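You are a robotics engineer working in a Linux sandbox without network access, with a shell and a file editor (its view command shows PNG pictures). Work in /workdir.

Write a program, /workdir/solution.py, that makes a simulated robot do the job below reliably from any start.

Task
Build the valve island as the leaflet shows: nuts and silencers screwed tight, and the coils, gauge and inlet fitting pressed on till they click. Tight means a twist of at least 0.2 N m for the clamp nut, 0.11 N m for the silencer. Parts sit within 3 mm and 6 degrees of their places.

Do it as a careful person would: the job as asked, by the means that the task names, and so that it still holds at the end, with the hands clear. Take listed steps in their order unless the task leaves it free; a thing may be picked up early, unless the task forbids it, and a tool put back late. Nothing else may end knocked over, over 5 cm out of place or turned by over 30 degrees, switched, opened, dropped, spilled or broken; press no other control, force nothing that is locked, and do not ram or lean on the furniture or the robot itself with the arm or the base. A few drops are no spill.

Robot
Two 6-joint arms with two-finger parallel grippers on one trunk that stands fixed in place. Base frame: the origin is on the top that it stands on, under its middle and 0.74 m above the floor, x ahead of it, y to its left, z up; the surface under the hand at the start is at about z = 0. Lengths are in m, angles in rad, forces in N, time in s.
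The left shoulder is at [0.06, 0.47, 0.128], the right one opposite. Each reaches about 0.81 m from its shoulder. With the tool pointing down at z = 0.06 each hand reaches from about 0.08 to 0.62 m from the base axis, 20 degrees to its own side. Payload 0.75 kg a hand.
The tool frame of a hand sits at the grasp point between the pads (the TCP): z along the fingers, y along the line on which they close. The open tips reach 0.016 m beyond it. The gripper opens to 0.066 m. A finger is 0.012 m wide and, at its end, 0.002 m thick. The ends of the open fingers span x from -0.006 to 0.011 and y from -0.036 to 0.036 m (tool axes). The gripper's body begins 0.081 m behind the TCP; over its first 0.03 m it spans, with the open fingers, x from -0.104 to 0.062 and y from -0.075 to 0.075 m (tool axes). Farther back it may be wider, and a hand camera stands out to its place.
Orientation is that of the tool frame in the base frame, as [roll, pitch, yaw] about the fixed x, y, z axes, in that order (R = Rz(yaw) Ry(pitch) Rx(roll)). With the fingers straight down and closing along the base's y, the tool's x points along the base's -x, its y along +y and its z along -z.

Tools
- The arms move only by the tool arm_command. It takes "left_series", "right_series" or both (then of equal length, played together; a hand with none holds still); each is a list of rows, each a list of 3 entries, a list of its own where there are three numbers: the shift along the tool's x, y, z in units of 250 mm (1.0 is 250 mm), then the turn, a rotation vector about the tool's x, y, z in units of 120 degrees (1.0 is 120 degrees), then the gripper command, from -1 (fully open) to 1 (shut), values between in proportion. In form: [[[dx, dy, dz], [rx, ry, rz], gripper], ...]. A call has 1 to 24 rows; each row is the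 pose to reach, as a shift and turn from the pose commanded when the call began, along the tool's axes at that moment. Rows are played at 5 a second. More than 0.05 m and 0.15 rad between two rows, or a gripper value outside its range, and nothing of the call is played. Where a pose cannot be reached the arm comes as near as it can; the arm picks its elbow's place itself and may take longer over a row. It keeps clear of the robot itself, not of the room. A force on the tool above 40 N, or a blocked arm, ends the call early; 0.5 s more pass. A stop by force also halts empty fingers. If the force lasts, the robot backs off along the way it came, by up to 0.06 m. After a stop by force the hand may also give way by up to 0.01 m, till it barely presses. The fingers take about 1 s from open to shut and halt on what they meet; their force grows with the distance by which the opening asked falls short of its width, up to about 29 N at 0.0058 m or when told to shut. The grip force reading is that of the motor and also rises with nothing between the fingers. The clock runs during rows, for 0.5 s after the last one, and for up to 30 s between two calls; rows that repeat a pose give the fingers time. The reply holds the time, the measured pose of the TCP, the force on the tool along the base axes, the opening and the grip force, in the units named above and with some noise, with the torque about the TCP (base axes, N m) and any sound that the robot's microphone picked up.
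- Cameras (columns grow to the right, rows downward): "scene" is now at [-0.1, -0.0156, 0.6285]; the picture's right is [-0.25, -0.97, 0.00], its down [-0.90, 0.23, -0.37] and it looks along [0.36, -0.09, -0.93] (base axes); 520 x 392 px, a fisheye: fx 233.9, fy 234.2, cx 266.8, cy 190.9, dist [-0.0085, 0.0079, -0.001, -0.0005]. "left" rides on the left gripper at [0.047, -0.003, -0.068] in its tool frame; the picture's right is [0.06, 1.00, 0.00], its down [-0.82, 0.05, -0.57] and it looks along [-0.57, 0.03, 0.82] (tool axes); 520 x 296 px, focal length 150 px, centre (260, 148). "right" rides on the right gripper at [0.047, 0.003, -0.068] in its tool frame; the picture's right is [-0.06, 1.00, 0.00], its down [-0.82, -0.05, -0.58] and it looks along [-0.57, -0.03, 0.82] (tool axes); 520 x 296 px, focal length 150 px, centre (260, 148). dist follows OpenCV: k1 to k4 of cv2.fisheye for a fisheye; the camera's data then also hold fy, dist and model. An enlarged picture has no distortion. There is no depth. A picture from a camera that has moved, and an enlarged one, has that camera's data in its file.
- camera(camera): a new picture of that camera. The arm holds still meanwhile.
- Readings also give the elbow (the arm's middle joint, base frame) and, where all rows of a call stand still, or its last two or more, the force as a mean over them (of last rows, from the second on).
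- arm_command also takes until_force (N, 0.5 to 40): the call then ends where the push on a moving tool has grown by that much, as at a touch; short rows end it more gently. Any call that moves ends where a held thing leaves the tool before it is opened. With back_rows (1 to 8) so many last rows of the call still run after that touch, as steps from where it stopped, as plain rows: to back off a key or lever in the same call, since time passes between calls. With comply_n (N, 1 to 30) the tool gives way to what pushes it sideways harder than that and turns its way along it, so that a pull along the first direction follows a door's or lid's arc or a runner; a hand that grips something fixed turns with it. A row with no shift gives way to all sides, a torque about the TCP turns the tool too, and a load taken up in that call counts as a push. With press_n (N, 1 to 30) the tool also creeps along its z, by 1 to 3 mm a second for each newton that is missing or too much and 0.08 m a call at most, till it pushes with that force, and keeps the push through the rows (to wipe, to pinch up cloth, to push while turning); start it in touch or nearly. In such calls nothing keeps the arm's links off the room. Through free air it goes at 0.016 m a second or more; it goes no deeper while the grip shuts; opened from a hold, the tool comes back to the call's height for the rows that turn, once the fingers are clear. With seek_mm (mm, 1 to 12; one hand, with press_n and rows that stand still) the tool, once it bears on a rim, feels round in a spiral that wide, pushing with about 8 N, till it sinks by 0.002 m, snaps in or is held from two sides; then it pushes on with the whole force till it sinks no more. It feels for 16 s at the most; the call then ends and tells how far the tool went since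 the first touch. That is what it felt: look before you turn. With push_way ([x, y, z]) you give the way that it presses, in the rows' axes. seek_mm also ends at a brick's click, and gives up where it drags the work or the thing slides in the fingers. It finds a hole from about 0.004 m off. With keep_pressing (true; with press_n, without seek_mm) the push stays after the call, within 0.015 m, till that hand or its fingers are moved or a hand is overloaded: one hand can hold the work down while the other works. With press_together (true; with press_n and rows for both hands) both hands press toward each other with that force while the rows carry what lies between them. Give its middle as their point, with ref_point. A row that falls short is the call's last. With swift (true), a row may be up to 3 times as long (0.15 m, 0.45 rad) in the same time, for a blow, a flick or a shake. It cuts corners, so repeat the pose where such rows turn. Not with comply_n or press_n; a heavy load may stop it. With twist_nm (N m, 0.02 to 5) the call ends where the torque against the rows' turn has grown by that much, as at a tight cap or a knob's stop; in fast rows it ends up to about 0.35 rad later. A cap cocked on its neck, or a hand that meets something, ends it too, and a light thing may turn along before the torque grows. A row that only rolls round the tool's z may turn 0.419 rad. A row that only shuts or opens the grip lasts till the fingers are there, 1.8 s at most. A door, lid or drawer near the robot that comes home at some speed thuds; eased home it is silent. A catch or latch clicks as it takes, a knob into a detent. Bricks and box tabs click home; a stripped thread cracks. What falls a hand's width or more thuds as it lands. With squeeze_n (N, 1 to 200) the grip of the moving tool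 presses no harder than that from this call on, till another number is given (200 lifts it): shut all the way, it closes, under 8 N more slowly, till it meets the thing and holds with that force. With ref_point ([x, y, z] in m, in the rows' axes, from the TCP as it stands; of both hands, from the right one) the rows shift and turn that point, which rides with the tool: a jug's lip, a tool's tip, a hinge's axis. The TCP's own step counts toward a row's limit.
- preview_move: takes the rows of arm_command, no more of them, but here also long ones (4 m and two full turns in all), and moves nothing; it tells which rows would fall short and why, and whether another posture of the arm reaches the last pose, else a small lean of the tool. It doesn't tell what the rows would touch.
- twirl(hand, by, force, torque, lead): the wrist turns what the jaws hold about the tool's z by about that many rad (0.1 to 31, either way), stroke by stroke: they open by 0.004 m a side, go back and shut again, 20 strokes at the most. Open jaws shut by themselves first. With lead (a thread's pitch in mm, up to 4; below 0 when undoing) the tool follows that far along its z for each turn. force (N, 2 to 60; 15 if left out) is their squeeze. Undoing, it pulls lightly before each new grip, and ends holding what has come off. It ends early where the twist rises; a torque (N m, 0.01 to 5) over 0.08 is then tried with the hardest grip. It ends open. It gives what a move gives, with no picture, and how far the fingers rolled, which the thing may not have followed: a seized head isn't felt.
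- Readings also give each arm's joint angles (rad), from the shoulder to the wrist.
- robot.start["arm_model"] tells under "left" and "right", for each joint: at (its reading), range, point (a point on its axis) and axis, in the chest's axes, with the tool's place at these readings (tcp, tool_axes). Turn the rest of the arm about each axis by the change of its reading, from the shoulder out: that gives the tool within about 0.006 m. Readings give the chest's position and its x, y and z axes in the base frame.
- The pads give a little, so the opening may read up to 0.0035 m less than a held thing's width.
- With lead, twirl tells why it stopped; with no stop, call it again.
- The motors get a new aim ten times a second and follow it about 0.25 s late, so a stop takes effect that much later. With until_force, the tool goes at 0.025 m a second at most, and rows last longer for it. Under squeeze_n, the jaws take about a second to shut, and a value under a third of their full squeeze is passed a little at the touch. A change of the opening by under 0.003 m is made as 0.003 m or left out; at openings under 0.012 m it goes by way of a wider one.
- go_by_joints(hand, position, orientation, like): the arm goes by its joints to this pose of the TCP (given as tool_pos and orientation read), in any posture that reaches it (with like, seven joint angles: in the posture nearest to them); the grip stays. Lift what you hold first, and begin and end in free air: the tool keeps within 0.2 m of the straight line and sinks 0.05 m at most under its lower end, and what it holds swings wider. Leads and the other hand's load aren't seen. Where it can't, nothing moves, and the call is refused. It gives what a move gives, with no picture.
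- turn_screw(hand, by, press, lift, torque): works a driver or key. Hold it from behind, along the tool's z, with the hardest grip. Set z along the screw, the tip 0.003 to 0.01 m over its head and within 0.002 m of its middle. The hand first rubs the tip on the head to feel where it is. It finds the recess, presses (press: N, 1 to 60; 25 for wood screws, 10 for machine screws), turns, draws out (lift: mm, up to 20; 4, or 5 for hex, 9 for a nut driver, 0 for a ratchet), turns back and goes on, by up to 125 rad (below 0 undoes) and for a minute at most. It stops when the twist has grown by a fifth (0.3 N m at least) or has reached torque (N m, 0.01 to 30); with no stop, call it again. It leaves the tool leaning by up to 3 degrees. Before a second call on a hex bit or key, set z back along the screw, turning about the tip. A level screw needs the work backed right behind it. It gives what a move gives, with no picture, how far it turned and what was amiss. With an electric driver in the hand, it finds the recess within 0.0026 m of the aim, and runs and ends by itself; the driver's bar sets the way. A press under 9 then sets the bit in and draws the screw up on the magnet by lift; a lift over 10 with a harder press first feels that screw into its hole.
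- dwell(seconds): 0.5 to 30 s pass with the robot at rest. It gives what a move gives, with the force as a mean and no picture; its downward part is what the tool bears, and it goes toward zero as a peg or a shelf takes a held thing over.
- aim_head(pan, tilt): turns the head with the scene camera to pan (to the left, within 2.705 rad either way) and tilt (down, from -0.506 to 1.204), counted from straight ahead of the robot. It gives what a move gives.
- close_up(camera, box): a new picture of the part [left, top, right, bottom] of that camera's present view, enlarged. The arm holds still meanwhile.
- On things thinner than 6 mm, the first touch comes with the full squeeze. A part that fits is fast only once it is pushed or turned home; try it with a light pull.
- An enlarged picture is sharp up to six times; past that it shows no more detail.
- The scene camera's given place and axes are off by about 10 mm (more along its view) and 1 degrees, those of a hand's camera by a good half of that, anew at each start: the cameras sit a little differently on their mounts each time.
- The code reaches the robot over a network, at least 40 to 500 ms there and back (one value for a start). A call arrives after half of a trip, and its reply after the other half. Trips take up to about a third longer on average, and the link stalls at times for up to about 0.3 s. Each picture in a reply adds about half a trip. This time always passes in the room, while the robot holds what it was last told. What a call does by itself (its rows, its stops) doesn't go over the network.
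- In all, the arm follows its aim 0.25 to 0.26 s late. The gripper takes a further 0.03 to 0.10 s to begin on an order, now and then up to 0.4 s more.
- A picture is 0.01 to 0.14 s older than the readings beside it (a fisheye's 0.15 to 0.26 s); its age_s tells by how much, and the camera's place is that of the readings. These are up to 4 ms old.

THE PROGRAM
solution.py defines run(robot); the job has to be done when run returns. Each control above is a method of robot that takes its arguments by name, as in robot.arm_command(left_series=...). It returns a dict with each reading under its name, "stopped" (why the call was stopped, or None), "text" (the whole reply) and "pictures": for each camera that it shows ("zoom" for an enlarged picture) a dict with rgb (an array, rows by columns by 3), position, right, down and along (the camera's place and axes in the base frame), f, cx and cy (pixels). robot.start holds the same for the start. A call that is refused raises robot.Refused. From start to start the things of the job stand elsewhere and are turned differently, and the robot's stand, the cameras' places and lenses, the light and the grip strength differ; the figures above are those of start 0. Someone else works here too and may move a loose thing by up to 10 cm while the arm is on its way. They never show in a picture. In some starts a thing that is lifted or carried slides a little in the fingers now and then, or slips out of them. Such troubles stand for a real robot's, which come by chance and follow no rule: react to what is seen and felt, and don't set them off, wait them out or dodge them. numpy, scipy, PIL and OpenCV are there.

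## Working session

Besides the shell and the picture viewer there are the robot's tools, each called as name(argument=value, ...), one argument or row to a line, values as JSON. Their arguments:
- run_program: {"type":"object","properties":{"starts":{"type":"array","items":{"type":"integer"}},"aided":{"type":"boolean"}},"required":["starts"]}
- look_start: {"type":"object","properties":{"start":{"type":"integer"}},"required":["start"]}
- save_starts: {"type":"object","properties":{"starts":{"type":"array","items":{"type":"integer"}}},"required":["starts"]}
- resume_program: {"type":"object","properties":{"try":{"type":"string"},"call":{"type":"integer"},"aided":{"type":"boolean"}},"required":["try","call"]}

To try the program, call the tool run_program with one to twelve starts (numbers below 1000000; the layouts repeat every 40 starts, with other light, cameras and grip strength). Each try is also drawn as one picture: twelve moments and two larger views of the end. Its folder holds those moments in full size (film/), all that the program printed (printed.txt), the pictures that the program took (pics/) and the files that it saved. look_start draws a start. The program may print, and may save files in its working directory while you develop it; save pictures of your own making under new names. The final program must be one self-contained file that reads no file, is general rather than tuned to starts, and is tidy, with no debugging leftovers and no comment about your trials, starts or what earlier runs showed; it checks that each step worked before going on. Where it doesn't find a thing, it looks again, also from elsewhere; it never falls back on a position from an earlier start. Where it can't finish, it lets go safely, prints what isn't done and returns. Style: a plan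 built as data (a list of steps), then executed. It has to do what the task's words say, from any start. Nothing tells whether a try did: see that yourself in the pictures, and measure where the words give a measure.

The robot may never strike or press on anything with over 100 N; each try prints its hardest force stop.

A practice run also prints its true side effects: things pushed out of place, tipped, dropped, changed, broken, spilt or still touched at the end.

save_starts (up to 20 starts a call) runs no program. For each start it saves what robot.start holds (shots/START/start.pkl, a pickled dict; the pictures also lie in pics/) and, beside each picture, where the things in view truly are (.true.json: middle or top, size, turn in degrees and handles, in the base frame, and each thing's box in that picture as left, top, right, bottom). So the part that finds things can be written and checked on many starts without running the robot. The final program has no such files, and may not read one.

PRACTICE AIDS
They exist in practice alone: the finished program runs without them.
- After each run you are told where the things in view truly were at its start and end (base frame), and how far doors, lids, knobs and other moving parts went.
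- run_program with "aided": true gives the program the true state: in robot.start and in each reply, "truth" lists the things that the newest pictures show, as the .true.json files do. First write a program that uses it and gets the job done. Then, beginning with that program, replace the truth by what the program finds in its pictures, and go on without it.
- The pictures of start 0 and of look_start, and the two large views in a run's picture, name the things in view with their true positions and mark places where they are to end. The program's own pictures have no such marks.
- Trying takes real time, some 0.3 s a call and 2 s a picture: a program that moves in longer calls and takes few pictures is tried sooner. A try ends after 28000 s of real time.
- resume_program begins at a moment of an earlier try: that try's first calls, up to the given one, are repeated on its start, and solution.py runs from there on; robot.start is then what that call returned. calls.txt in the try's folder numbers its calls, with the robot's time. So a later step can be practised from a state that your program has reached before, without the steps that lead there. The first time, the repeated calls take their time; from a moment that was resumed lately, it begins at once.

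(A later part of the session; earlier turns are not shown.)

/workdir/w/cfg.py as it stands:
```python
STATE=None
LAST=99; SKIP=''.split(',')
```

```bash
cd /workdir; wc -l src/*; cat b.sh build.sh; cat src/85_worker.py
```

```text
   128 src/10_geometry.py
   243 src/20_shapes.py
   208 src/30_parts.py
   384 src/40_vision.py
   253 src/50_bench.py
   289 src/60_arm.py
   290 src/70_planning.py
   220 src/80_observer.py
   407 src/85_worker.py
    15 src/90_run.py
    48 src/95_dev.py
  2485 total
#!/bin/bash
# b.sh [RUN CALL [LAST [SKIP]]]
cd /workdir; if [ -n "$1" -a "$1" != - ]; then d=$(ls -d runs/$1* | head -1); echo "STATE='/workdir/$d/st/$2.pkl'"; else echo "STATE=None"; fi > w/cfg.py
echo "LAST=${3:-99}; SKIP='$4'.split(',')" >> w/cfg.py; ./build.sh dev w/cfg.py w/res.py; date
#!/bin/bash
# build.sh final | dev [extra files]
cd /workdir
if [ "$1" = final ]; then cat src/[1-8]*.py src/90*.py | grep -v '#dev$' > solution.py; else shift; cat src/[1-9]*.py "$@" > solution.py; fi
python3 -m py_compile solution.py && wc -l solution.py


# ---------------------------------------------------------------- handling parts

MOST_TRIES = 14
PITCH = 1.0 * MM
FINGERTIPS = np.array([3.7, 0, 15.6]) * MM
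STROKE_END = 2.7        # the last joint turns this far to either side when screwing


class Worker(Observer):
    """Carries out the steps of the plan."""

    def __init__(self, robot):
        super().__init__(robot)
        self.hold = self.current = self.view = None
        self.banned = []        # (arm, tool pose) at which something went wrong
        self.last_seen, self.lost = np.array([0.3, 0, 0]), False

    def install(self, step):
        """Brings a part to its seat, by way of new holds where needed; tells whether it is installed."""
        self.banned, self.current = [], None
        for _ in range(MOST_TRIES):
            try:
                if self.hold is None:
                    self.fetch(step)
                if self.deliver(step):
                    return True
            except Setback as setback:
                print(f"{step.part}: {setback}")
                DEV.say("SETBACK", setback)  #dev
                self.recover()
        return False

    def recover(self):
        """Notes a part that has got lost, and lifts the hands off whatever they are at."""
        if self.hold is not None and not self.hold.kept:
            self.last_seen, self.lost, self.hold = self.hold.pose[:3, 3], True, None
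        for arm in self.arms:
            try:
                if self.hold is None and arm.opening < 0.005:
                    arm.set_grip(0.02)
                if arm.tool[2, 3] < TRAVEL_HEIGHT:
                    arm.line(shift(z=0.04) @ arm.tool, 0.3, free=False)
            except Setback as setback:
                print(setback)

    def lose(self, part):
        self.bench.loose.remove(part)
        self.last_seen, self.lost = part.middle, True
        return Setback(f"the {part.kind.name} is not where it was")

    def stand_down(self):
        """Puts a part that is still in a hand back where it was taken up, and moves the hands clear."""
        def put_back():
            self.travel(self.hold.arm, self.goal_for(shift(z=0.03) @ self.hold.part.T), self.hold.load)
            self.put_down(Spot(self.hold.part.T))

        for action in [put_back, self.release] * (self.hold is not None) + [functools.partial(self.park, arm) for arm in self.arms]:
            try:
                action()
            except Setback as setback:
                print(setback)

    # -- picking up

    def fetch(self, step):
        if self.lost or not any(part.kind is step.kind for part in self.bench.loose):
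            self.lost = False
            self.search(step.kind, self.last_seen)
        rightward = self.bench.manifold[:3, 0]
        parts = sorted((p for p in self.bench.loose if p.kind is step.kind), key=lambda p: (p is not self.current, p.middle @ rightward))
        problem = Setback(f"no {step.part} is to be found")
        for part in parts:
            try:
                hop = plan_hop(self.arms, self.bench, part, step, self.banned)
            except Setback as setback:
                problem = setback
                continue
            self.current, self.last_seen = part, part.middle
            return self.pick(part, *self.approach(part, step, hop))
        for part in parts:
            self.bench.loose.remove(part)
            self.inspect(part.middle * (1, 1, 0))
        raise problem

    def approach(self, part, step, hop):
        """Brings a hand over the part and looks; returns the plan and the tool pose for the grasp."""
        for _ in range(4):
            arm = hop.arm
            arm.grip = FULL_OPENING
            try:
                self.travel(arm, shift(z=LOOK_HEIGHT) @ part.T @ hop.grasp)
            except Setback:
                self.banned.append((arm, part.T @ hop.grasp))
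                raise
            fit = self.sight_part(arm, arm.look(ball(part.middle, part.kind.radius + 0.018)), part)
            if fit.score < LEAST_SCORE:
                self.bench.refuted.append((part.kind, part.middle))
                raise self.lose(part)
            part.T = shift(z=part.kind.lowest(part.T) - part.kind.lowest(fit.T)) @ fit.T
            hop = plan_hop(self.arms, self.bench, part, step, self.banned, hop)
            T = fit.T @ hop.grasp
            distance, angle = gap(shift(z=LOOK_HEIGHT) @ T, arm.tool)
            if hop.arm is arm and distance < 0.025 and angle < 25 * DEG:
                return hop, T
        raise Setback(f"no steady view of the {part.kind.name}")

    def pick(self, part, hop, T):
        arm, name = hop.arm, part.kind.name
        self.banned.append((arm, T))
        arm.grip = Surroundings(self.bench, part).widest(part.T @ hop.grasp, hop.width)
        high, low = shift(z=0.045) @ T, shift(z=0.022) @ T
        arm.run(arm.straight(arm.tool, high) + arm.straight(high, low)[1:], 0.4, hold=1)
        arm.settle(low, across=0.8 * MM, along=3 * MM, yaw=1.5 * DEG, tries=1)
        arm.line(T, 0.2, hold=1)
        DEV.say("at grasp", DEV.mmdeg(inv(T) @ arm.tool))  #dev
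        if (arm.tool - T)[2, 3] > 1.2 * MM:
            arm.line(T, 0.1, hold=1)
            DEV.say("at grasp", DEV.mmdeg(inv(T) @ arm.tool))  #dev
        if (arm.tool - T)[2, 3] > 3 * MM:
            raise Setback(f"the fingers did not get down beside the {name}")
        held = inv(arm.tool) @ T @ inv(hop.grasp)
        arm.set_grip(0.0)
        DEV.say("gripped", arm.opening / MM, hop.width / MM, self.link.readings[arm.side + "_gripper_force"])  #dev
        if not -4.5 * MM < arm.opening - hop.width < 3.5 * MM:
            arm.set_grip(max(arm.opening, hop.width) + 0.008)
            raise Setback(f"the fingers did not close on the {name}")
        held[1, 3] = inv(hop.grasp)[1, 3]
        self.banned.pop()
        self.bench.loose.remove(part)
        self.hold, self.link.sounds = Hold(arm, part, held, hop.width, hop.spot), ""

    # -- bringing

    def deliver(self, step):
        """Takes the held part to its seat or to a place for a new hold; tells whether it is installed."""
        hold, spot = self.hold, self.hold.spot
        if spot is not None and spot.final and self.stands_in(spot, step):
            seat = self.turn_in_place(spot, step)
        else:
            spot = self.carry(step)
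            seat = self.insert(spot, step) if spot.slide else self.put_down(spot)
        if spot.final:
            getattr(self, step.finish)(spot, step, seat)
            self.confirm(hold.arm, hold.part, step)
        else:
            self.release()
        return spot.final

    def goal_for(self, T):
        """The tool pose that gives the held part this pose."""
        return T @ inv(self.hold.T)

    def check_hold(self):
        if not self.hold.kept:
            raise Setback(f"the {self.hold.part.kind.name} has slipped out of the fingers")

    def carry(self, step):
        """Brings the held part over its spot; where it has shifted in the fingers, over one that suits the new hold."""
        hold, arm = self.hold, self.hold.arm
        for _ in range(3):
            if hold.spot is None:
                hold.spot = plan_hop(self.arms, self.bench, hold.part, step, self.banned, hold=hold).spot
            spot, before, hold.spot = hold.spot, hold.T, None
            self.travel(arm, self.goal_for(shift(z=spot.slide + 0.02) @ spot.T), hold.load)
            self.check_hold()
            self.view = self.look_at_load(spot)
            distance, angle = gap(self.goal_for(spot.T), spot.T @ inv(before))
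            slant = np.arccos(np.clip(-hold.T[2, 2], -1, 1))
            if distance < 6 * MM and angle < 8 * DEG and slant < MOST_SLANT[step.finish if spot.final else None]:
                break
        return spot

    def look_at_load(self, spot):
        hold = self.hold
        view = hold.arm.look(np.vstack([apply(hold.pose, hold.part.kind.corners), ball(spot.T[:3, 3] + EZ * spot.slide, 0.045)]))
        self.sight_held(hold.arm, view, hold)
        return view

    def seat_in(self, view, spot, step):
        """The spot as this picture has it; a part whose turn does not matter keeps the turn that it has."""
        hold = self.hold
        manifold = self.sight_island(hold.arm, view, spot.T[:3, 3], moved_solids(hold.part.kind.shape.solid, hold.pose))
        seat = manifold @ inv(self.bench.manifold) @ spot.T
        if step.finish == "screw" or not spot.final:
            seat[:3, :3] = swing(hold.pose[:3, 2], seat[:3, 2]) @ hold.pose[:3, :3]
        DEV.say("off", DEV.mmdeg(inv(seat) @ hold.pose))  #dev
        return seat

    def hover(self, seat, height):
        hold, T = self.hold, self.goal_for(shift(z=height) @ seat)
        if abs((hold.arm.tool - T)[2, 3]) > 3 * MM:
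            hold.arm.line(T, 0.15, hold=4)
        n = DEV.n  #dev
        yaw = min(0.6 * MM / hold.part.kind.radius, 1.5 * DEG)
        hold.arm.settle(T, hold.T[:3, 3], across=0.65 * MM, along=3 * MM, yaw=yaw, tries=4)
        DEV.say("settled", DEV.n - n, DEV.mmdeg(inv(seat) @ hold.pose))  #dev
        self.check_hold()

    def lower(self, seat, height, pace=0.08):
        """Lowers the held part toward a height over its seat; returns the height that it got to."""
        hold = self.hold
        hold.arm.line(self.goal_for(shift(z=height) @ seat), pace, hold=1, free=False)
        DEV.say("lowered to", height / MM, DEV.mmdeg(inv(seat) @ hold.pose), self.link.readings[hold.arm.side + "_ft_force"])  #dev
        self.check_hold()
        return self.height_over(seat)

    def height_over(self, seat):
        return (self.hold.pose - seat)[2, 3]

    def push(self, arm, force):
        """Pushes straight down until the force has grown by so much; the push ends with the call."""
        down = arm.aim[:3, :3] @ arm.tool[:3, :3].T @ -EZ
        depths = np.linspace(0, 0.012 + 0.003 * force, 20)[1:]
        if not arm.play([shift(*(down * depth)) @ arm.aim for depth in depths], until_force=force)["stopped"]:
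            arm.play([shift(*(-down * depths[-1] * share)) @ arm.aim for share in (0.25, 0.5, 0.75, 1)])
        DEV.say("pushed", force, self.link.readings[arm.side + "_ft_force"], arm.tool[:3, 3] / MM)  #dev

    def feel_in(self):
        arm = self.hold.arm
        arm.play([arm.aim] * 2, press_n=8, seek_mm=4, push_way=(arm.tool[:3, :3].T @ -EZ).tolist())
        self.push(arm, 1)

    def put_down(self, spot):
        for _ in range(3):
            if self.lower(spot.T, -2.5 * MM, 0.12) < 0.5 * MM:
                break
        return spot.T

    def insert(self, spot, step):
        """Sets the held part into its port or onto its pins as far as it slides; returns its seat."""
        hold, view = self.hold, self.view
        tried = self.goal_for(spot.T)
        for attempt in range(3):
            self.hover(self.seat_in(view, spot, step), spot.slide + 4 * MM)
            seat = self.seat_in(self.look_at_load(spot), spot, step)
            self.hover(seat, spot.slide + 3 * MM)
            self.lower(seat, spot.slide - 5 * MM)
            if self.has_entered(spot, step, seat):
                return seat
            self.feel_in()
            felt = shift(*(hold.pose - seat)[:2, 3]) @ seat
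            DEV.say("FELT", DEV.mmdeg(inv(seat) @ hold.pose))  #dev
            if gap(felt, seat)[0] < 4.5 * MM and self.has_entered(spot, step, felt):
                return felt
            hold.arm.line(self.goal_for(shift(z=spot.slide + 0.018) @ seat), 0.15, hold=2, free=False)
            self.check_hold()
            view = self.look_at_load(spot)
        self.banned.append((hold.arm, tried))
        raise Setback(f"the {step.part} does not go in")

    def has_entered(self, spot, step, seat):
        if step.thread:
            offset = self.seen_offset(spot, step)
            return norm(offset[:2]) < 1.5 * MM and offset[2] < spot.slide - 1.5 * MM
        deep = spot.slide - 5 * MM
        return self.height_over(seat) < deep - MM or self.lower(seat, spot.slide - 9 * MM) < deep

    def seen_offset(self, spot, step):
        """How far from its seat a new picture shows the held part."""
        seat = self.seat_in(self.look_at_load(spot), spot, step)
        return (self.hold.pose - seat)[:3, 3]

    def stands_in(self, spot, step):
        """Whether the held part was taken up from its own port, stud or pins."""
        offset = inv(spot.T) @ self.hold.pose
        round_part = step.in_port or step.thread
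        return (norm(offset[:2, 3]) < 3.5 * MM and offset[2, 2] > np.cos(8 * DEG)
                and offset[2, 3] < spot.slide + (2 if round_part else -5) * MM and (round_part or offset[0, 0] > np.cos(10 * DEG)))

    def turn_in_place(self, spot, step):
        """Gives its turn to a part that is in its place already; returns its seat."""
        hold = self.hold
        hold.spot, seat = None, pose(spot.T[:3, :3], np.r_[hold.pose[:2, 3], spot.T[2, 3]])
        if step.finish == "press":
            self.look_at_load(spot)
            T = self.goal_for(shift(z=self.height_over(seat)) @ seat)
            hold.arm.run([hold.arm.solve(T)], 0.7, hold=1, free=False)
        return seat

    # -- making fast

    def bed(self, spot, step, seat):
        """Lowers the held part until it rests on its seat, and looks whether it does."""
        for force in (8, 14, None):
            for depth in (1.5, 4, 7):
                if self.lower(seat, -depth * MM, 0.12) < 1.2 * MM:
                    break
            offset = self.seen_offset(spot, step)
            if norm(offset[:2]) < 3 * MM and offset[2] < 3 * MM:
                return
            if force is None or norm(offset[:2]) > 4 * MM:
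                break
            seat = shift(z=self.height_over(seat) - offset[2]) @ seat
            self.push(self.hold.arm, force)
        self.banned.append((self.hold.arm, self.goal_for(seat)))
        raise Setback(f"the {step.part} does not go down to its seat")

    def lay(self, spot, step, seat):
        self.bed(spot, step, seat)
        self.release()

    def press(self, spot, step, seat):
        """Presses the part home in the grip or, if it slides there, with the fingertips on its top."""
        hold, arm = self.hold, self.hold.arm
        self.link.sounds = ""
        self.bed(spot, step, seat)
        home = self.clicks(arm, (20, 27)) or self.is_fast()
        self.release()
        if not home:
            top = apply(hold.part.T, 2 * step.kind.centre)
            arm.set_grip(hold.width / 2)
            arm.line(shift(*(top + EZ * 5 * MM - apply(arm.tool, FINGERTIPS))) @ arm.tool, 0.3, hold=2)
            home = self.clicks(arm, (20, 27, 33))
            arm.line(shift(z=0.04) @ arm.tool, 0.3, free=False)
        if not home:
            raise Setback(f"the {step.part} did not click")

    def clicks(self, arm, forces):
        for force in forces:
            if not self.link.heard_click:
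                self.push(arm, force)
        return self.link.heard_click

    def is_fast(self):
        """Tries the held part with a light pull."""
        arm = self.hold.arm
        aim, height = arm.aim, arm.tool[2, 3]
        arm.line(shift(z=0.0065) @ arm.tool, 0.2, hold=1, free=False)
        fast = arm.tool[2, 3] - height < 3 * MM and arm.force[2] < -8 and self.hold.kept
        DEV.say("pulled", (arm.tool[2, 3] - height) / MM, arm.force)  #dev
        arm.play([aim] * 2)
        return fast

    def roll(self, by, sink=0.0, most=0.4, **options):
        """Turns the hand about its own axis while it sinks by so much."""
        arm, count = self.hold.arm, int(abs(by) / most) + 1
        return arm.play([arm.aim @ spin(by * k / count) @ shift(z=sink * k / count) for k in range(1, count + 1)], **options)

    def screw(self, spot, step, seat):
        hold, arm = self.hold, self.hold.arm
        axis, turned = (hold.pose @ shift(z=(inv(hold.T)[2, 3])))[:3, 3], 0.0
        for stroke in range(18):
            start = arm.joints[5]
            by = STROKE_END - start
            stopped = self.roll(by, PITCH * by / (2 * np.pi), twist_nm=step.torque)["stopped"]
            turned += arm.joints[5] - start
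            self.log("turned", turned, seat)  #dev
            if stopped and self.tighten(step, seat):
                return self.release()
            if stroke == 0 and not self.is_fast():
                raise Setback(f"the thread of the {step.part} has not caught")
            arm.set_grip(hold.width + 0.012)
            error = axis - EZ * PITCH * turned / (2 * np.pi) - arm.tool[:3, 3]
            arm.play([shift(*(0.7 * error)) @ arm.aim])
            self.roll(-STROKE_END - arm.joints[5])
            self.log("back", turned, seat)  #dev
            arm.set_grip(0.0)
            self.check_hold()
        self.release()
        raise Setback(f"the {step.part} does not get tight")

    def log(self, tag, turned, seat):  #dev
        arm = self.hold.arm; r = self.link.readings  #dev
        DEV.say(tag, turned, (arm.tool - seat)[:3, 3] / MM, "j6", arm.joints[5], "lag", (arm.joints_of(arm.aim) - arm.joints)[5] * 1e3, "tq", float(np.dot(r[arm.side + "_wrist_torque"], arm.read[:3, 2])), r[arm.side + "_ft_force"], arm.opening / MM)  #dev

    def tighten(self, step, seat):
        """Turns on in small steps until the twist is well above the least that counts as tight."""
        arm, twists = self.hold.arm, [0.0]
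        while len(twists) < 12 and arm.joints[5] < 2.95:
            arm.play([arm.aim @ spin(0.02)] * 2)
            twists.append(arm.twist)
            self.log("tighten", 0, seat)  #dev
            if min(twists[-2:]) > step.torque + 0.1:
                return True
        return np.mean(twists[-5:]) > step.torque + 0.05

    def release(self):
        """Lets go and lifts the hand off."""
        hold, arm = self.hold, self.hold.arm
        hold.part.T = hold.pose
        margin = Surroundings(self.bench).widest(arm.tool, hold.width) - hold.width
        arm.set_grip(hold.width + min(margin, 0.012))
        self.bench.loose.append(hold.part)
        self.hold = None
        arm.line(shift(z=0.055) @ arm.tool, 0.3, free=False)

    def confirm(self, arm, part, step):
        """Looks whether the part sits at its place, and books it as installed if so."""
        kind, seat = part.kind, self.bench.manifold @ step.T
        arm.set_grip(FULL_OPENING)
        view = arm.look(ball(apply(seat, kind.centre), min(kind.radius, 0.06) + 0.035))
        seat = self.sight_island(arm, view, seat[:3, 3], moved_solids(kind.shape.solid, part.T)) @ step.T
        fit = self.sight_part(arm, view, part)
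        if fit.score < LEAST_SCORE - 0.1:
            raise self.lose(part)
        offset = inv(seat) @ kind.nearest(fit.T, seat)
        DEV.say("RESULT", step.part, fit.score, DEV.mmdeg(shift(*-kind.centre) @ offset @ shift(*kind.centre)))  #dev
        DEV.raw("result", [], fit, NO_SOLIDS, kind=kind.name, seat=step.T)  #dev
        error, slack = apply(offset, kind.centre) - kind.centre, 1 if step.finish == "lay" else 2
        angle = np.arccos(min(offset[2, 2], 1)) if step.thread else norm(rotvec(offset))
        if norm(error[:2]) > slack * 3 * MM or abs(error[2]) > slack * 3.5 * MM or angle > slack * 6 * DEG:
            part.T = self.bench.manifold @ step.T @ offset
            raise Setback(f"the {step.part} does not sit at its place")
        self.bench.loose.remove(part)
        self.bench.installed.append(Part(kind, step.T))
```

```bash
cd /workdir; cat src/80_observer.py src/90_run.py src/95_dev.py
```

```text
# ---------------------------------------------------------------- looking around

HEAD_TILT = 1.1
SURVEY_TILES = [(xs, (y - 0.2, y + 0.2)) for xs in ((-0.04, 0.35), (0.32, 0.74)) for y in (0.19, -0.19, 0.57, -0.57)]
STUDY_VIEWS = (     # how far from the manifold's middle, lean, roll, opening
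    (0.03, -0.2, 0.0, 0.066), (0.05, 0.1, 1.0, 0.066), (0.06, -0.1, -1.3, 0.03),
    (0.08, 0.15, -2.2, 0.066), (-0.04, 0.3, 0.0, 0.045), (0.0, -0.2, 2.0, 0.03))
NO_LOAD = np.zeros((0, 3))


def fisheye_pixels(picture, points):
    local = apply(inv(camera_pose(picture)), points)
    radius = np.hypot(local[:, 0], local[:, 1]) + 1e-9
    angle = np.arctan2(radius, local[:, 2])
    angle = angle * np.polyval([*picture["dist"][::-1], 1], angle ** 2)
    return local[:, :2] * (angle / radius)[:, None] * (picture["f"], picture["fy"]) + (picture["cx"], picture["cy"])


class Observer:
    """Keeps the picture of the bench up to date."""

    def __init__(self, robot):
        self.link = Link(robot)
        self.arms = [Arm(self.link, side) for side in SHOULDERS]
        self.bench = Bench()
        self.pan, self.head_correction = 0.0, np.eye(4)

    def park(self, arm):
        T = pose(pointing_down(0), arm.shoulder + (0.22, 0, 0.21))
        if gap(arm.tool, T)[0] > 0.04:
            known = self.bench.manifold is not None
            arm.run(safe_way(arm, self.bench, T, NO_LOAD) if known else [arm.solve(T)])

    def travel(self, arm, T, load=NO_LOAD):
        for other in self.arms:
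            if other is not arm:
                self.park(other)
        arm.run(safe_way(arm, self.bench, T, load), hold=1)
        if gap(arm.tool, T)[0] > 3 * MM:
            arm.line(T, hold=1)
        if gap(arm.tool, T)[0] > 12 * MM:
            raise Setback(f"the {arm.side} arm does not get there")

    def head_views(self, pan):
        for arm in self.arms:
            self.park(arm)
        self.link.call("aim_head", pan=pan, tilt=HEAD_TILT)
        whole, views = self.link.picture("scene"), []
        limit = np.array(whole["rgb"].shape[1::-1])
        for xs, ys in SURVEY_TILES:
            uv = fisheye_pixels(whole, cuboid(xs, ys, (0,)))
            picture = self.link.picture("scene", (*np.maximum(uv.min(0), 0), *np.minimum(uv.max(0), limit)))
            views.append(View.of(picture, self.link.gains["scene"], camera_pose(picture)))
        return views

    def prepare(self):
        """Finds the fixtures, learns the arms' errors from them, and finds the parts."""
        for pan in (0.0, 0.3, -0.3):
            views = self.head_views(pan)
            seen = self.bench.find_fixtures(plan_view(views))
            if seen is not None:
                break
        else:
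            raise Setback("the manifold is not in sight")
        self.pan = pan
        self.bench.find_leaflet(plan_view(views))
        for arm in self.arms:
            self.study(arm)
        self.head_correction = self.bench.manifold @ inv(seen)
        self.survey(views)

    def survey(self, views=None):
        """Brings the list of loose parts up to date from the head camera."""
        bench = self.bench
        plan = plan_view([view.at(self.head_correction @ view.T) for view in views or self.head_views(self.pan)])
        bench.strays = []
        bench.loose = [part for part in bench.loose if self.still_there(plan, part)]
        bench.strays = bench.find_parts(plan, plan, [piece for arm in self.arms for piece in arm.pieces()])
        DEV.show("survey", plan, Shape.union(bench.members()), Fit(np.eye(4), len(bench.loose)))  #dev
        DEV.say("survey", [(p.kind.name, round(float(p.score), 2)) for p in bench.loose if p.score < .6], "missing", [k.name for k, n in bench.missing().items() if n > 0], "strays", np.round(bench.strays, 3).tolist())  #dev

    def still_there(self, plan, part):
        kind = part.kind
        blockers = self.bench.solids(part.middle, 0.07 + kind.radius, part)
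        fit = locate([plan], kind.shape, kind.centre, [part.T], 0.012, grain_for(kind), ON_SUPPORT, blockers, 1, 1.2)
        return fit.score > LEAST_SCORE

    def search(self, kind, last_seen):
        """Looks for a missing part with the head, then from close by: at likely places first, then all over."""
        bench, missing = self.bench, self.bench.missing()[kind]
        self.survey()
        places = [*bench.strays, last_seen, *apply(bench.manifold, cuboid((-0.32, -0.1, 0.1, 0.32), (0.05 * np.sign(bench.manifold[0, 1]),), (0,)))]
        if not any(part.kind is kind for part in bench.loose):
            places += sorted(cuboid((0.08, 0.24, 0.4, 0.56), np.linspace(-0.64, 0.64, 9), (0,)), key=lambda p: norm(p - last_seen))
        for place in places:
            if bench.missing()[kind] < max(missing, 1) and any(part.kind is kind for part in bench.loose):
                return
            self.inspect(place * (1, 1, 0))
        bench.refuted = []

    def inspect(self, place):
        """Looks for the missing parts around a place with a hand's camera."""
        bench, around = self.bench, Surroundings(self.bench)
        choices = [(arm, self.view_pose(arm, place, lean, roll, 0.24), abs(lean) + 0.3 * abs(roll))
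                   for arm in self.arms for lean in (-0.4, 0, 0.3, 0.6) for roll in (0, -1.5, 1.5)]
        costs = [cost + arm.effort(T) + 5 * norm(arm.shoulder - T[:3, 3]) for arm, T, cost in choices]
        for arm, T, _ in (choices[k] for k in np.argsort(costs) if np.isfinite(costs[k])):
            if min(around.palm_room(T), around.arm_room(arm, T), around.finger_room(T, FULL_OPENING)) > 0.02:
                arm.grip = FULL_OPENING
                self.travel(arm, T)
                view = arm.look(ball(place, 0.1))
                bench.strays = [stray for stray in bench.strays if norm(stray - place) > 0.03]
                bench.find_parts(plan_view([view]), view, arm.pieces()[:2])
                DEV.show("inspect", view, Shape.union(bench.members()), Fit(np.eye(4), len(bench.loose)))  #dev
                return

    @staticmethod
    def view_pose(arm, spot, lean, roll, height):
        """A tool pose, within reach if possible, in which the camera sees a spot from a height above it."""
        outward = unit((spot - arm.shoulder) * (1, 1, 0))
        R = pointing_down(np.arctan2(outward[1], outward[0]), lean) @ rot(EZ * roll)
        sight = R @ unit(arm.mount()[:3, 2] + 2.5 * EZ)
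        T = pose(R, spot + sight * height / sight[2] - R @ arm.mount()[:3, 3])
        while not np.isfinite(arm.effort(T)) and norm((T[:3, 3] - arm.shoulder)[:2]) > 0.3:
            T = shift(*(-0.02 * outward)) @ T
        return T

    def study(self, arm):
        """Looks at the manifold from several sides to learn how the arm and its camera truly stand."""
        for along, lean, roll, opening in STUDY_VIEWS:
            spot = self.bench.manifold[:3, 3] + unit(arm.shoulder * EY) * along
            arm.grip = opening
            arm.run([arm.solve(self.view_pose(arm, spot, lean, roll, 0.215))], hold=4)
            self.learn(arm, arm.look())
        arm.grip = FULL_OPENING
        self.park(arm)

    def learn(self, arm, view):
        arm.study_fingers(view)
        fit = search_island(view, self.bench.island(), self.bench.manifold, arm.fingers())
        DEV.raw("study", [view], fit, arm.fingers(), installed=[], prior=self.bench.manifold, pivot=np.zeros(3))  #dev
        DEV.show("study", view, MANIFOLD, fit, arm.fingers())  #dev
        if fit.edges > 0.72 and fit.seen > 300:
            arm.note(view, fit, np.zeros(3))
        self.bench.manifold = calibrate(self.arms, self.bench.manifold)

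    def sight_island(self, arm, view, near, blockers):
        """The manifold's pose as this hand's camera has it, most exact near a point."""
        T, shape = self.bench.manifold, self.bench.island()
        pivot, blockers = apply(inv(T), near), np.concatenate([blockers, arm.fingers()])
        spread = [0.003] * 3 + [0.5 * DEG] * 3
        fit = refine([view], shape, arm.drift @ T, (3, 2.2, 1.4, 0.9, 0.6), spread, blockers, pivot, T)
        if fit.edges < 0.7:
            starts = [shift(*step) @ T for step in ball(np.zeros(3), 4 * MM)]
            fits = [refine([view], shape, U, (4, 3, 2, 1.2, 0.7), spread, blockers, pivot, T) for U in starts]
            fit = max(fits + [fit], key=lambda f: f.edges)
        DEV.raw("island", [view], fit, blockers, installed=[(p.kind.name, p.T) for p in self.bench.installed], prior=T, pivot=pivot)  #dev
        DEV.show("island", view, shape, fit, blockers)  #dev
        DEV.say("island", fit.edges, fit.seen, (apply(fit.T, pivot) - near) / MM, rotvec(fit.T @ inv(T)) / DEG)  #dev
        if fit.edges < 0.45:
            raise Setback("the manifold is not seen well enough")
        arm.drift = fit.T @ inv(T)
        return fit.T

    def sight_part(self, arm, view, part):
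        """Finds a loose part again close to where it should be."""
        kind, middle = part.kind, part.middle
        blockers = np.concatenate([self.bench.solids(middle, 0.12 + kind.radius, part), arm.fingers()])
        spread = [0.02, 0.02, 3 * MM, 2 * DEG, 2 * DEG, 1]
        poses = [shift(*middle) @ spin(k * 8 * DEG) @ shift(*-middle) @ part.T for k in (0, -1, 1)]
        fit = locate([view], kind.shape, kind.centre, poses, 0.014, grain_for(kind), spread, blockers, 3)
        for search, enough in ((locate_resting, 0.8), (locate_tumbled, 0.7)):
            if fit.score < enough and (search is locate_resting or fit.score > 0.3):
                other = search([view], kind, view.project(middle), kind.lowest(part.T), 0.02, blockers)
                fit = other if other.score > fit.score + 0.02 else fit
        views = [view] + self.sight_eyelets(arm, view, kind, fit, spread, blockers, kind.centre)
        fit.T = read_dial(view, kind, kind.nearest(fit.T, part.T))
        DEV.raw("part", views, fit, blockers, kind=kind.name, prior=part.T)  #dev
        DEV.show(kind.name, views[-1], kind.shape, fit, blockers)  #dev
        DEV.say("part", kind.name, fit.score, (apply(fit.T, kind.centre) - middle) / MM, "low", kind.lowest(fit.T) / MM)  #dev
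        return fit

    def sight_held(self, arm, view, hold):
        """Measures anew how the part sits between the fingers."""
        kind, view, fingers = hold.part.kind, view.at(arm.mount()), finger_solids(arm.opening + 0.001)
        spread, pivot = [4 * MM, 1 * MM, 4 * MM, 2 * DEG, 6 * DEG, 4 * DEG], apply(inv(hold.T), EZ * 0.008)
        fit = refine([view], kind.shape, hold.T, (2.5, 1.8, 1.2, 0.8, 0.5, 0.4), spread, fingers, pivot)
        if fit.score < 0.82:
            sight = unit(apply(hold.T, pivot) - view.eye)
            poses = [shift(*(sight * depth + EZ * 0.008)) @ spin(turn * DEG, EY) @ shift(z=-0.008) @ hold.T
                     for depth in (-0.005, 0, 0.005) for turn in range(-30, 31, 6)]
            other = locate([view], kind.shape, pivot, poses, 0.012, 0.7 * MM, spread, fingers, 4, 0.4, sight)
            fit = other if other.score > fit.score + 0.02 else fit
        views = [view] + self.sight_eyelets(arm, view, kind, fit, spread, fingers, pivot)
        DEV.raw("held", views, fit, fingers, kind=kind.name, prior=hold.T, opening=arm.opening)  #dev
        DEV.show("held", views[-1], kind.shape, fit, fingers)  #dev
        DEV.say("held", fit.score, (apply(fit.T, pivot) - apply(hold.T, pivot)) / MM, rotvec(fit.T @ inv(hold.T)) / DEG)  #dev
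        if fit.score > 0.45:
            hold.T = read_dial(view, kind, kind.nearest(fit.T, hold.T))
        return fit.score

    @staticmethod
    def sight_eyelets(arm, view, kind, fit, spread, blockers, pivot):
        """Corrects a fit along the part's length by enlarged pictures of its holes; returns these pictures."""
        wide, to_base = View.of(arm.lens, np.ones(3), view.T), arm.tool @ arm.mount() @ inv(view.T)
        holes = [apply(fit.T, eyelet) for eyelet in kind.eyelets if fit.score > 0.4]
        zooms = [arm.look(apply(to_base, ball(hole, 0.025))).at(view.T) for hole in holes if wide.shows(wide.project(hole), -5)]

        def borne_out(T):
            checks = [judge(zoom, T, *visible(kind.shape, T, zoom, blockers), apply(T, pivot)) for zoom in zooms]
            return sum(check.edges * check.seen for check in checks)

        if zooms:
            poses = [refine([view] + zooms, kind.shape, fit.T @ shift(x), (2.6, 2, 1.4, 0.9, 0.6), spread, blockers, pivot).T
                     for x in np.linspace(-0.014, 0.014, 9)]
            DEV.say("eyelet", np.round([borne_out(T) for T in poses]), np.round([(inv(fit.T) @ T)[0, 3] / MM for T in poses]))  #dev
            fit.T = max(poses, key=borne_out)
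        return zooms


# ---------------------------------------------------------------- the job

def run(robot):
    worker, to_do = Worker(robot), list(PLAN)
    try:
        worker.prepare()
        DEV.save(worker)  #dev
        while to_do and worker.install(to_do[0]):
            to_do.pop(0)
    except Setback as setback:
        print(setback)
    worker.stand_down()
    print("not done: " + ", ".join(step.part for step in to_do) if to_do else "the valve island is built")


import re, pickle, time, os, sys, traceback
from PIL import Image
np.set_printoptions(precision=2, suppress=True, linewidth=200)
class Dev:
    def __init__(s): s.n = 0; s.clock = 0; s.ims = []; s.t0 = time.time(); s.truth = []; s.calls = []; s.f = None; s.echo = False; s.c0 = time.process_time()
    def call(s, control, arguments, reply):
        s.n += 1; s.clock = reply.get('clock', s.clock)
        if reply.get('truth'): s.truth = reply['truth']
        r = dict(reply); r['pictures'] = {k: {a: b for a, b in p.items() if a != 'rgb'} for k, p in (reply.get('pictures') or {}).items()}
        with open('calls.pkl', 'ab') as f: pickle.dump((control, arguments, r), f)
        keys = ('clock', 'left_', 'right_', 'chest', 'head')
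        extra = [l for l in reply['text'].split('\n') if l.strip() and not l.startswith(keys) and 'joints allow' not in l and 'stops so far' not in l]
        if control not in ('camera', 'close_up') and (extra or reply.get('stopped')): s.say('   >', control, {k: v for k, v in arguments.items() if 'series' not in k and k != 'push_way'}, re.sub('; the commanded pose[^|]*', '', ' | '.join(extra))[:300])
    def say(s, *a):
        a = [f'[{s.n} {s.clock:.0f}s]'] + [round(float(x), 2) if isinstance(x, (float, np.floating)) else x for x in a]
        if s.echo: print(*a)
        else:
            with open('log.txt', 'a') as f: print(*a, file=f)
    def mmdeg(s, T): x = untwist(T); return np.r_[x[:3] * 1e3, x[3:] / DEG]
    def raw(s, tag, views, fit, blockers, **extra):
        V = [(cv2.imencode('.jpg', np.nan_to_num(v.rgb).clip(0, 255).astype(np.uint8), [cv2.IMWRITE_JPEG_QUALITY, 96])[1], v.f, v.centre, v.T, v.up) for v in views]
        with open('raw.pkl', 'ab') as f: pickle.dump(dict(n=s.n, tag=tag, views=V, T=fit.T, score=fit.score, edges=fit.edges, blockers=blockers.astype(np.float32), **extra), f)
    def show(s, tag, view, shape, fit, blockers=NO_SOLIDS):
        im = np.nan_to_num(view.rgb).clip(0, 255).astype(np.uint8).copy()
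        edges, _ = visible(shape, fit.T, view, blockers); used, uv, n, off, st = match_edges(view, fit.T, edges, 2)
        for p, o, k in zip(view.project(apply(fit.T, used[:, :3])), off, st):
            cv2.circle(im, tuple(np.round(p * 16).astype(int).tolist()), 8, (0, 255, 0) if k > .3 and abs(o) < 1.3 else (255, 0, 0), -1, cv2.LINE_AA, 4)
        cv2.putText(im, f'{s.n} {tag} {fit.score:.2f} e{fit.edges:.2f}', (2, 14), 0, .5, (255, 255, 0))
        os.makedirs('dbg', exist_ok=True); Image.fromarray(im).save(f'dbg/{s.n:04d}_{len(s.ims):03d}_{tag.replace(" ", "_")}.jpg', quality=88); s.ims.append(tag)
    def snap(s, tag, view):
        im = np.nan_to_num(view.rgb).clip(0, 255).astype(np.uint8).copy(); cv2.putText(im, f'{s.n} {tag}', (2, 14), 0, .5, (255, 255, 0))
        os.makedirs('dbg', exist_ok=True); Image.fromarray(im).save(f'dbg/{s.n:04d}_{len(s.ims):03d}_{tag.replace(" ", "_")}.jpg', quality=88); s.ims.append(tag)
    def keep(s, name, obj): pickle.dump(obj, open(name + '.pkl', 'wb'))
    def state(s, w):
        b = w.bench; parts = lambda ps: [(p.kind.name, p.T, p.score) for p in ps]
        return dict(n=s.n, step=getattr(s, 'step', 0), gains=w.link.gains, head=w.head_correction, manifold=b.manifold, holder=b.holder, rack=b.rack, leaflet=vars(b.leaflet), strays=b.strays, loose=parts(b.loose), installed=parts(b.installed),
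                    arms=[{**{k: v for k, v in vars(a).items() if k not in ('link', 'sightings')}, 'sightings': [vars(x) for x in a.sightings]} for a in w.arms])
    def save(s, w): os.makedirs('st', exist_ok=True); s.keep(f'st/{s.n}', s.state(w)); s.say('saved', 'real', int(time.time() - s.t0), 'cpu', int(time.process_time() - s.c0))
    def load(s, robot, path):
        d = pickle.load(open(path, 'rb')); s.n = d['n']; s.step = d.get('step', len(d['installed']))
        robot.start['pictures'] = {**{a['side']: a['lens'] for a in d['arms']}, 'scene': d['arms'][0]['lens']}
        w = Worker(robot); b = w.bench; w.link.gains = d['gains']; w.head_correction = d['head']; b.manifold, b.holder, b.rack = d['manifold'], d['holder'], d['rack']; vars(b.leaflet).update(d['leaflet']); b.strays = d.get('strays', [])
        b.loose, b.installed = ([Part(KINDS[n], T, sc) for n, T, sc in d[k]] for k in ('loose', 'installed'))
        for a, e in zip(w.arms, d['arms']): vars(a).update(e); a.sightings = [Sighting(**x) for x in e['sightings']]
        return w
DEV = Dev()
```

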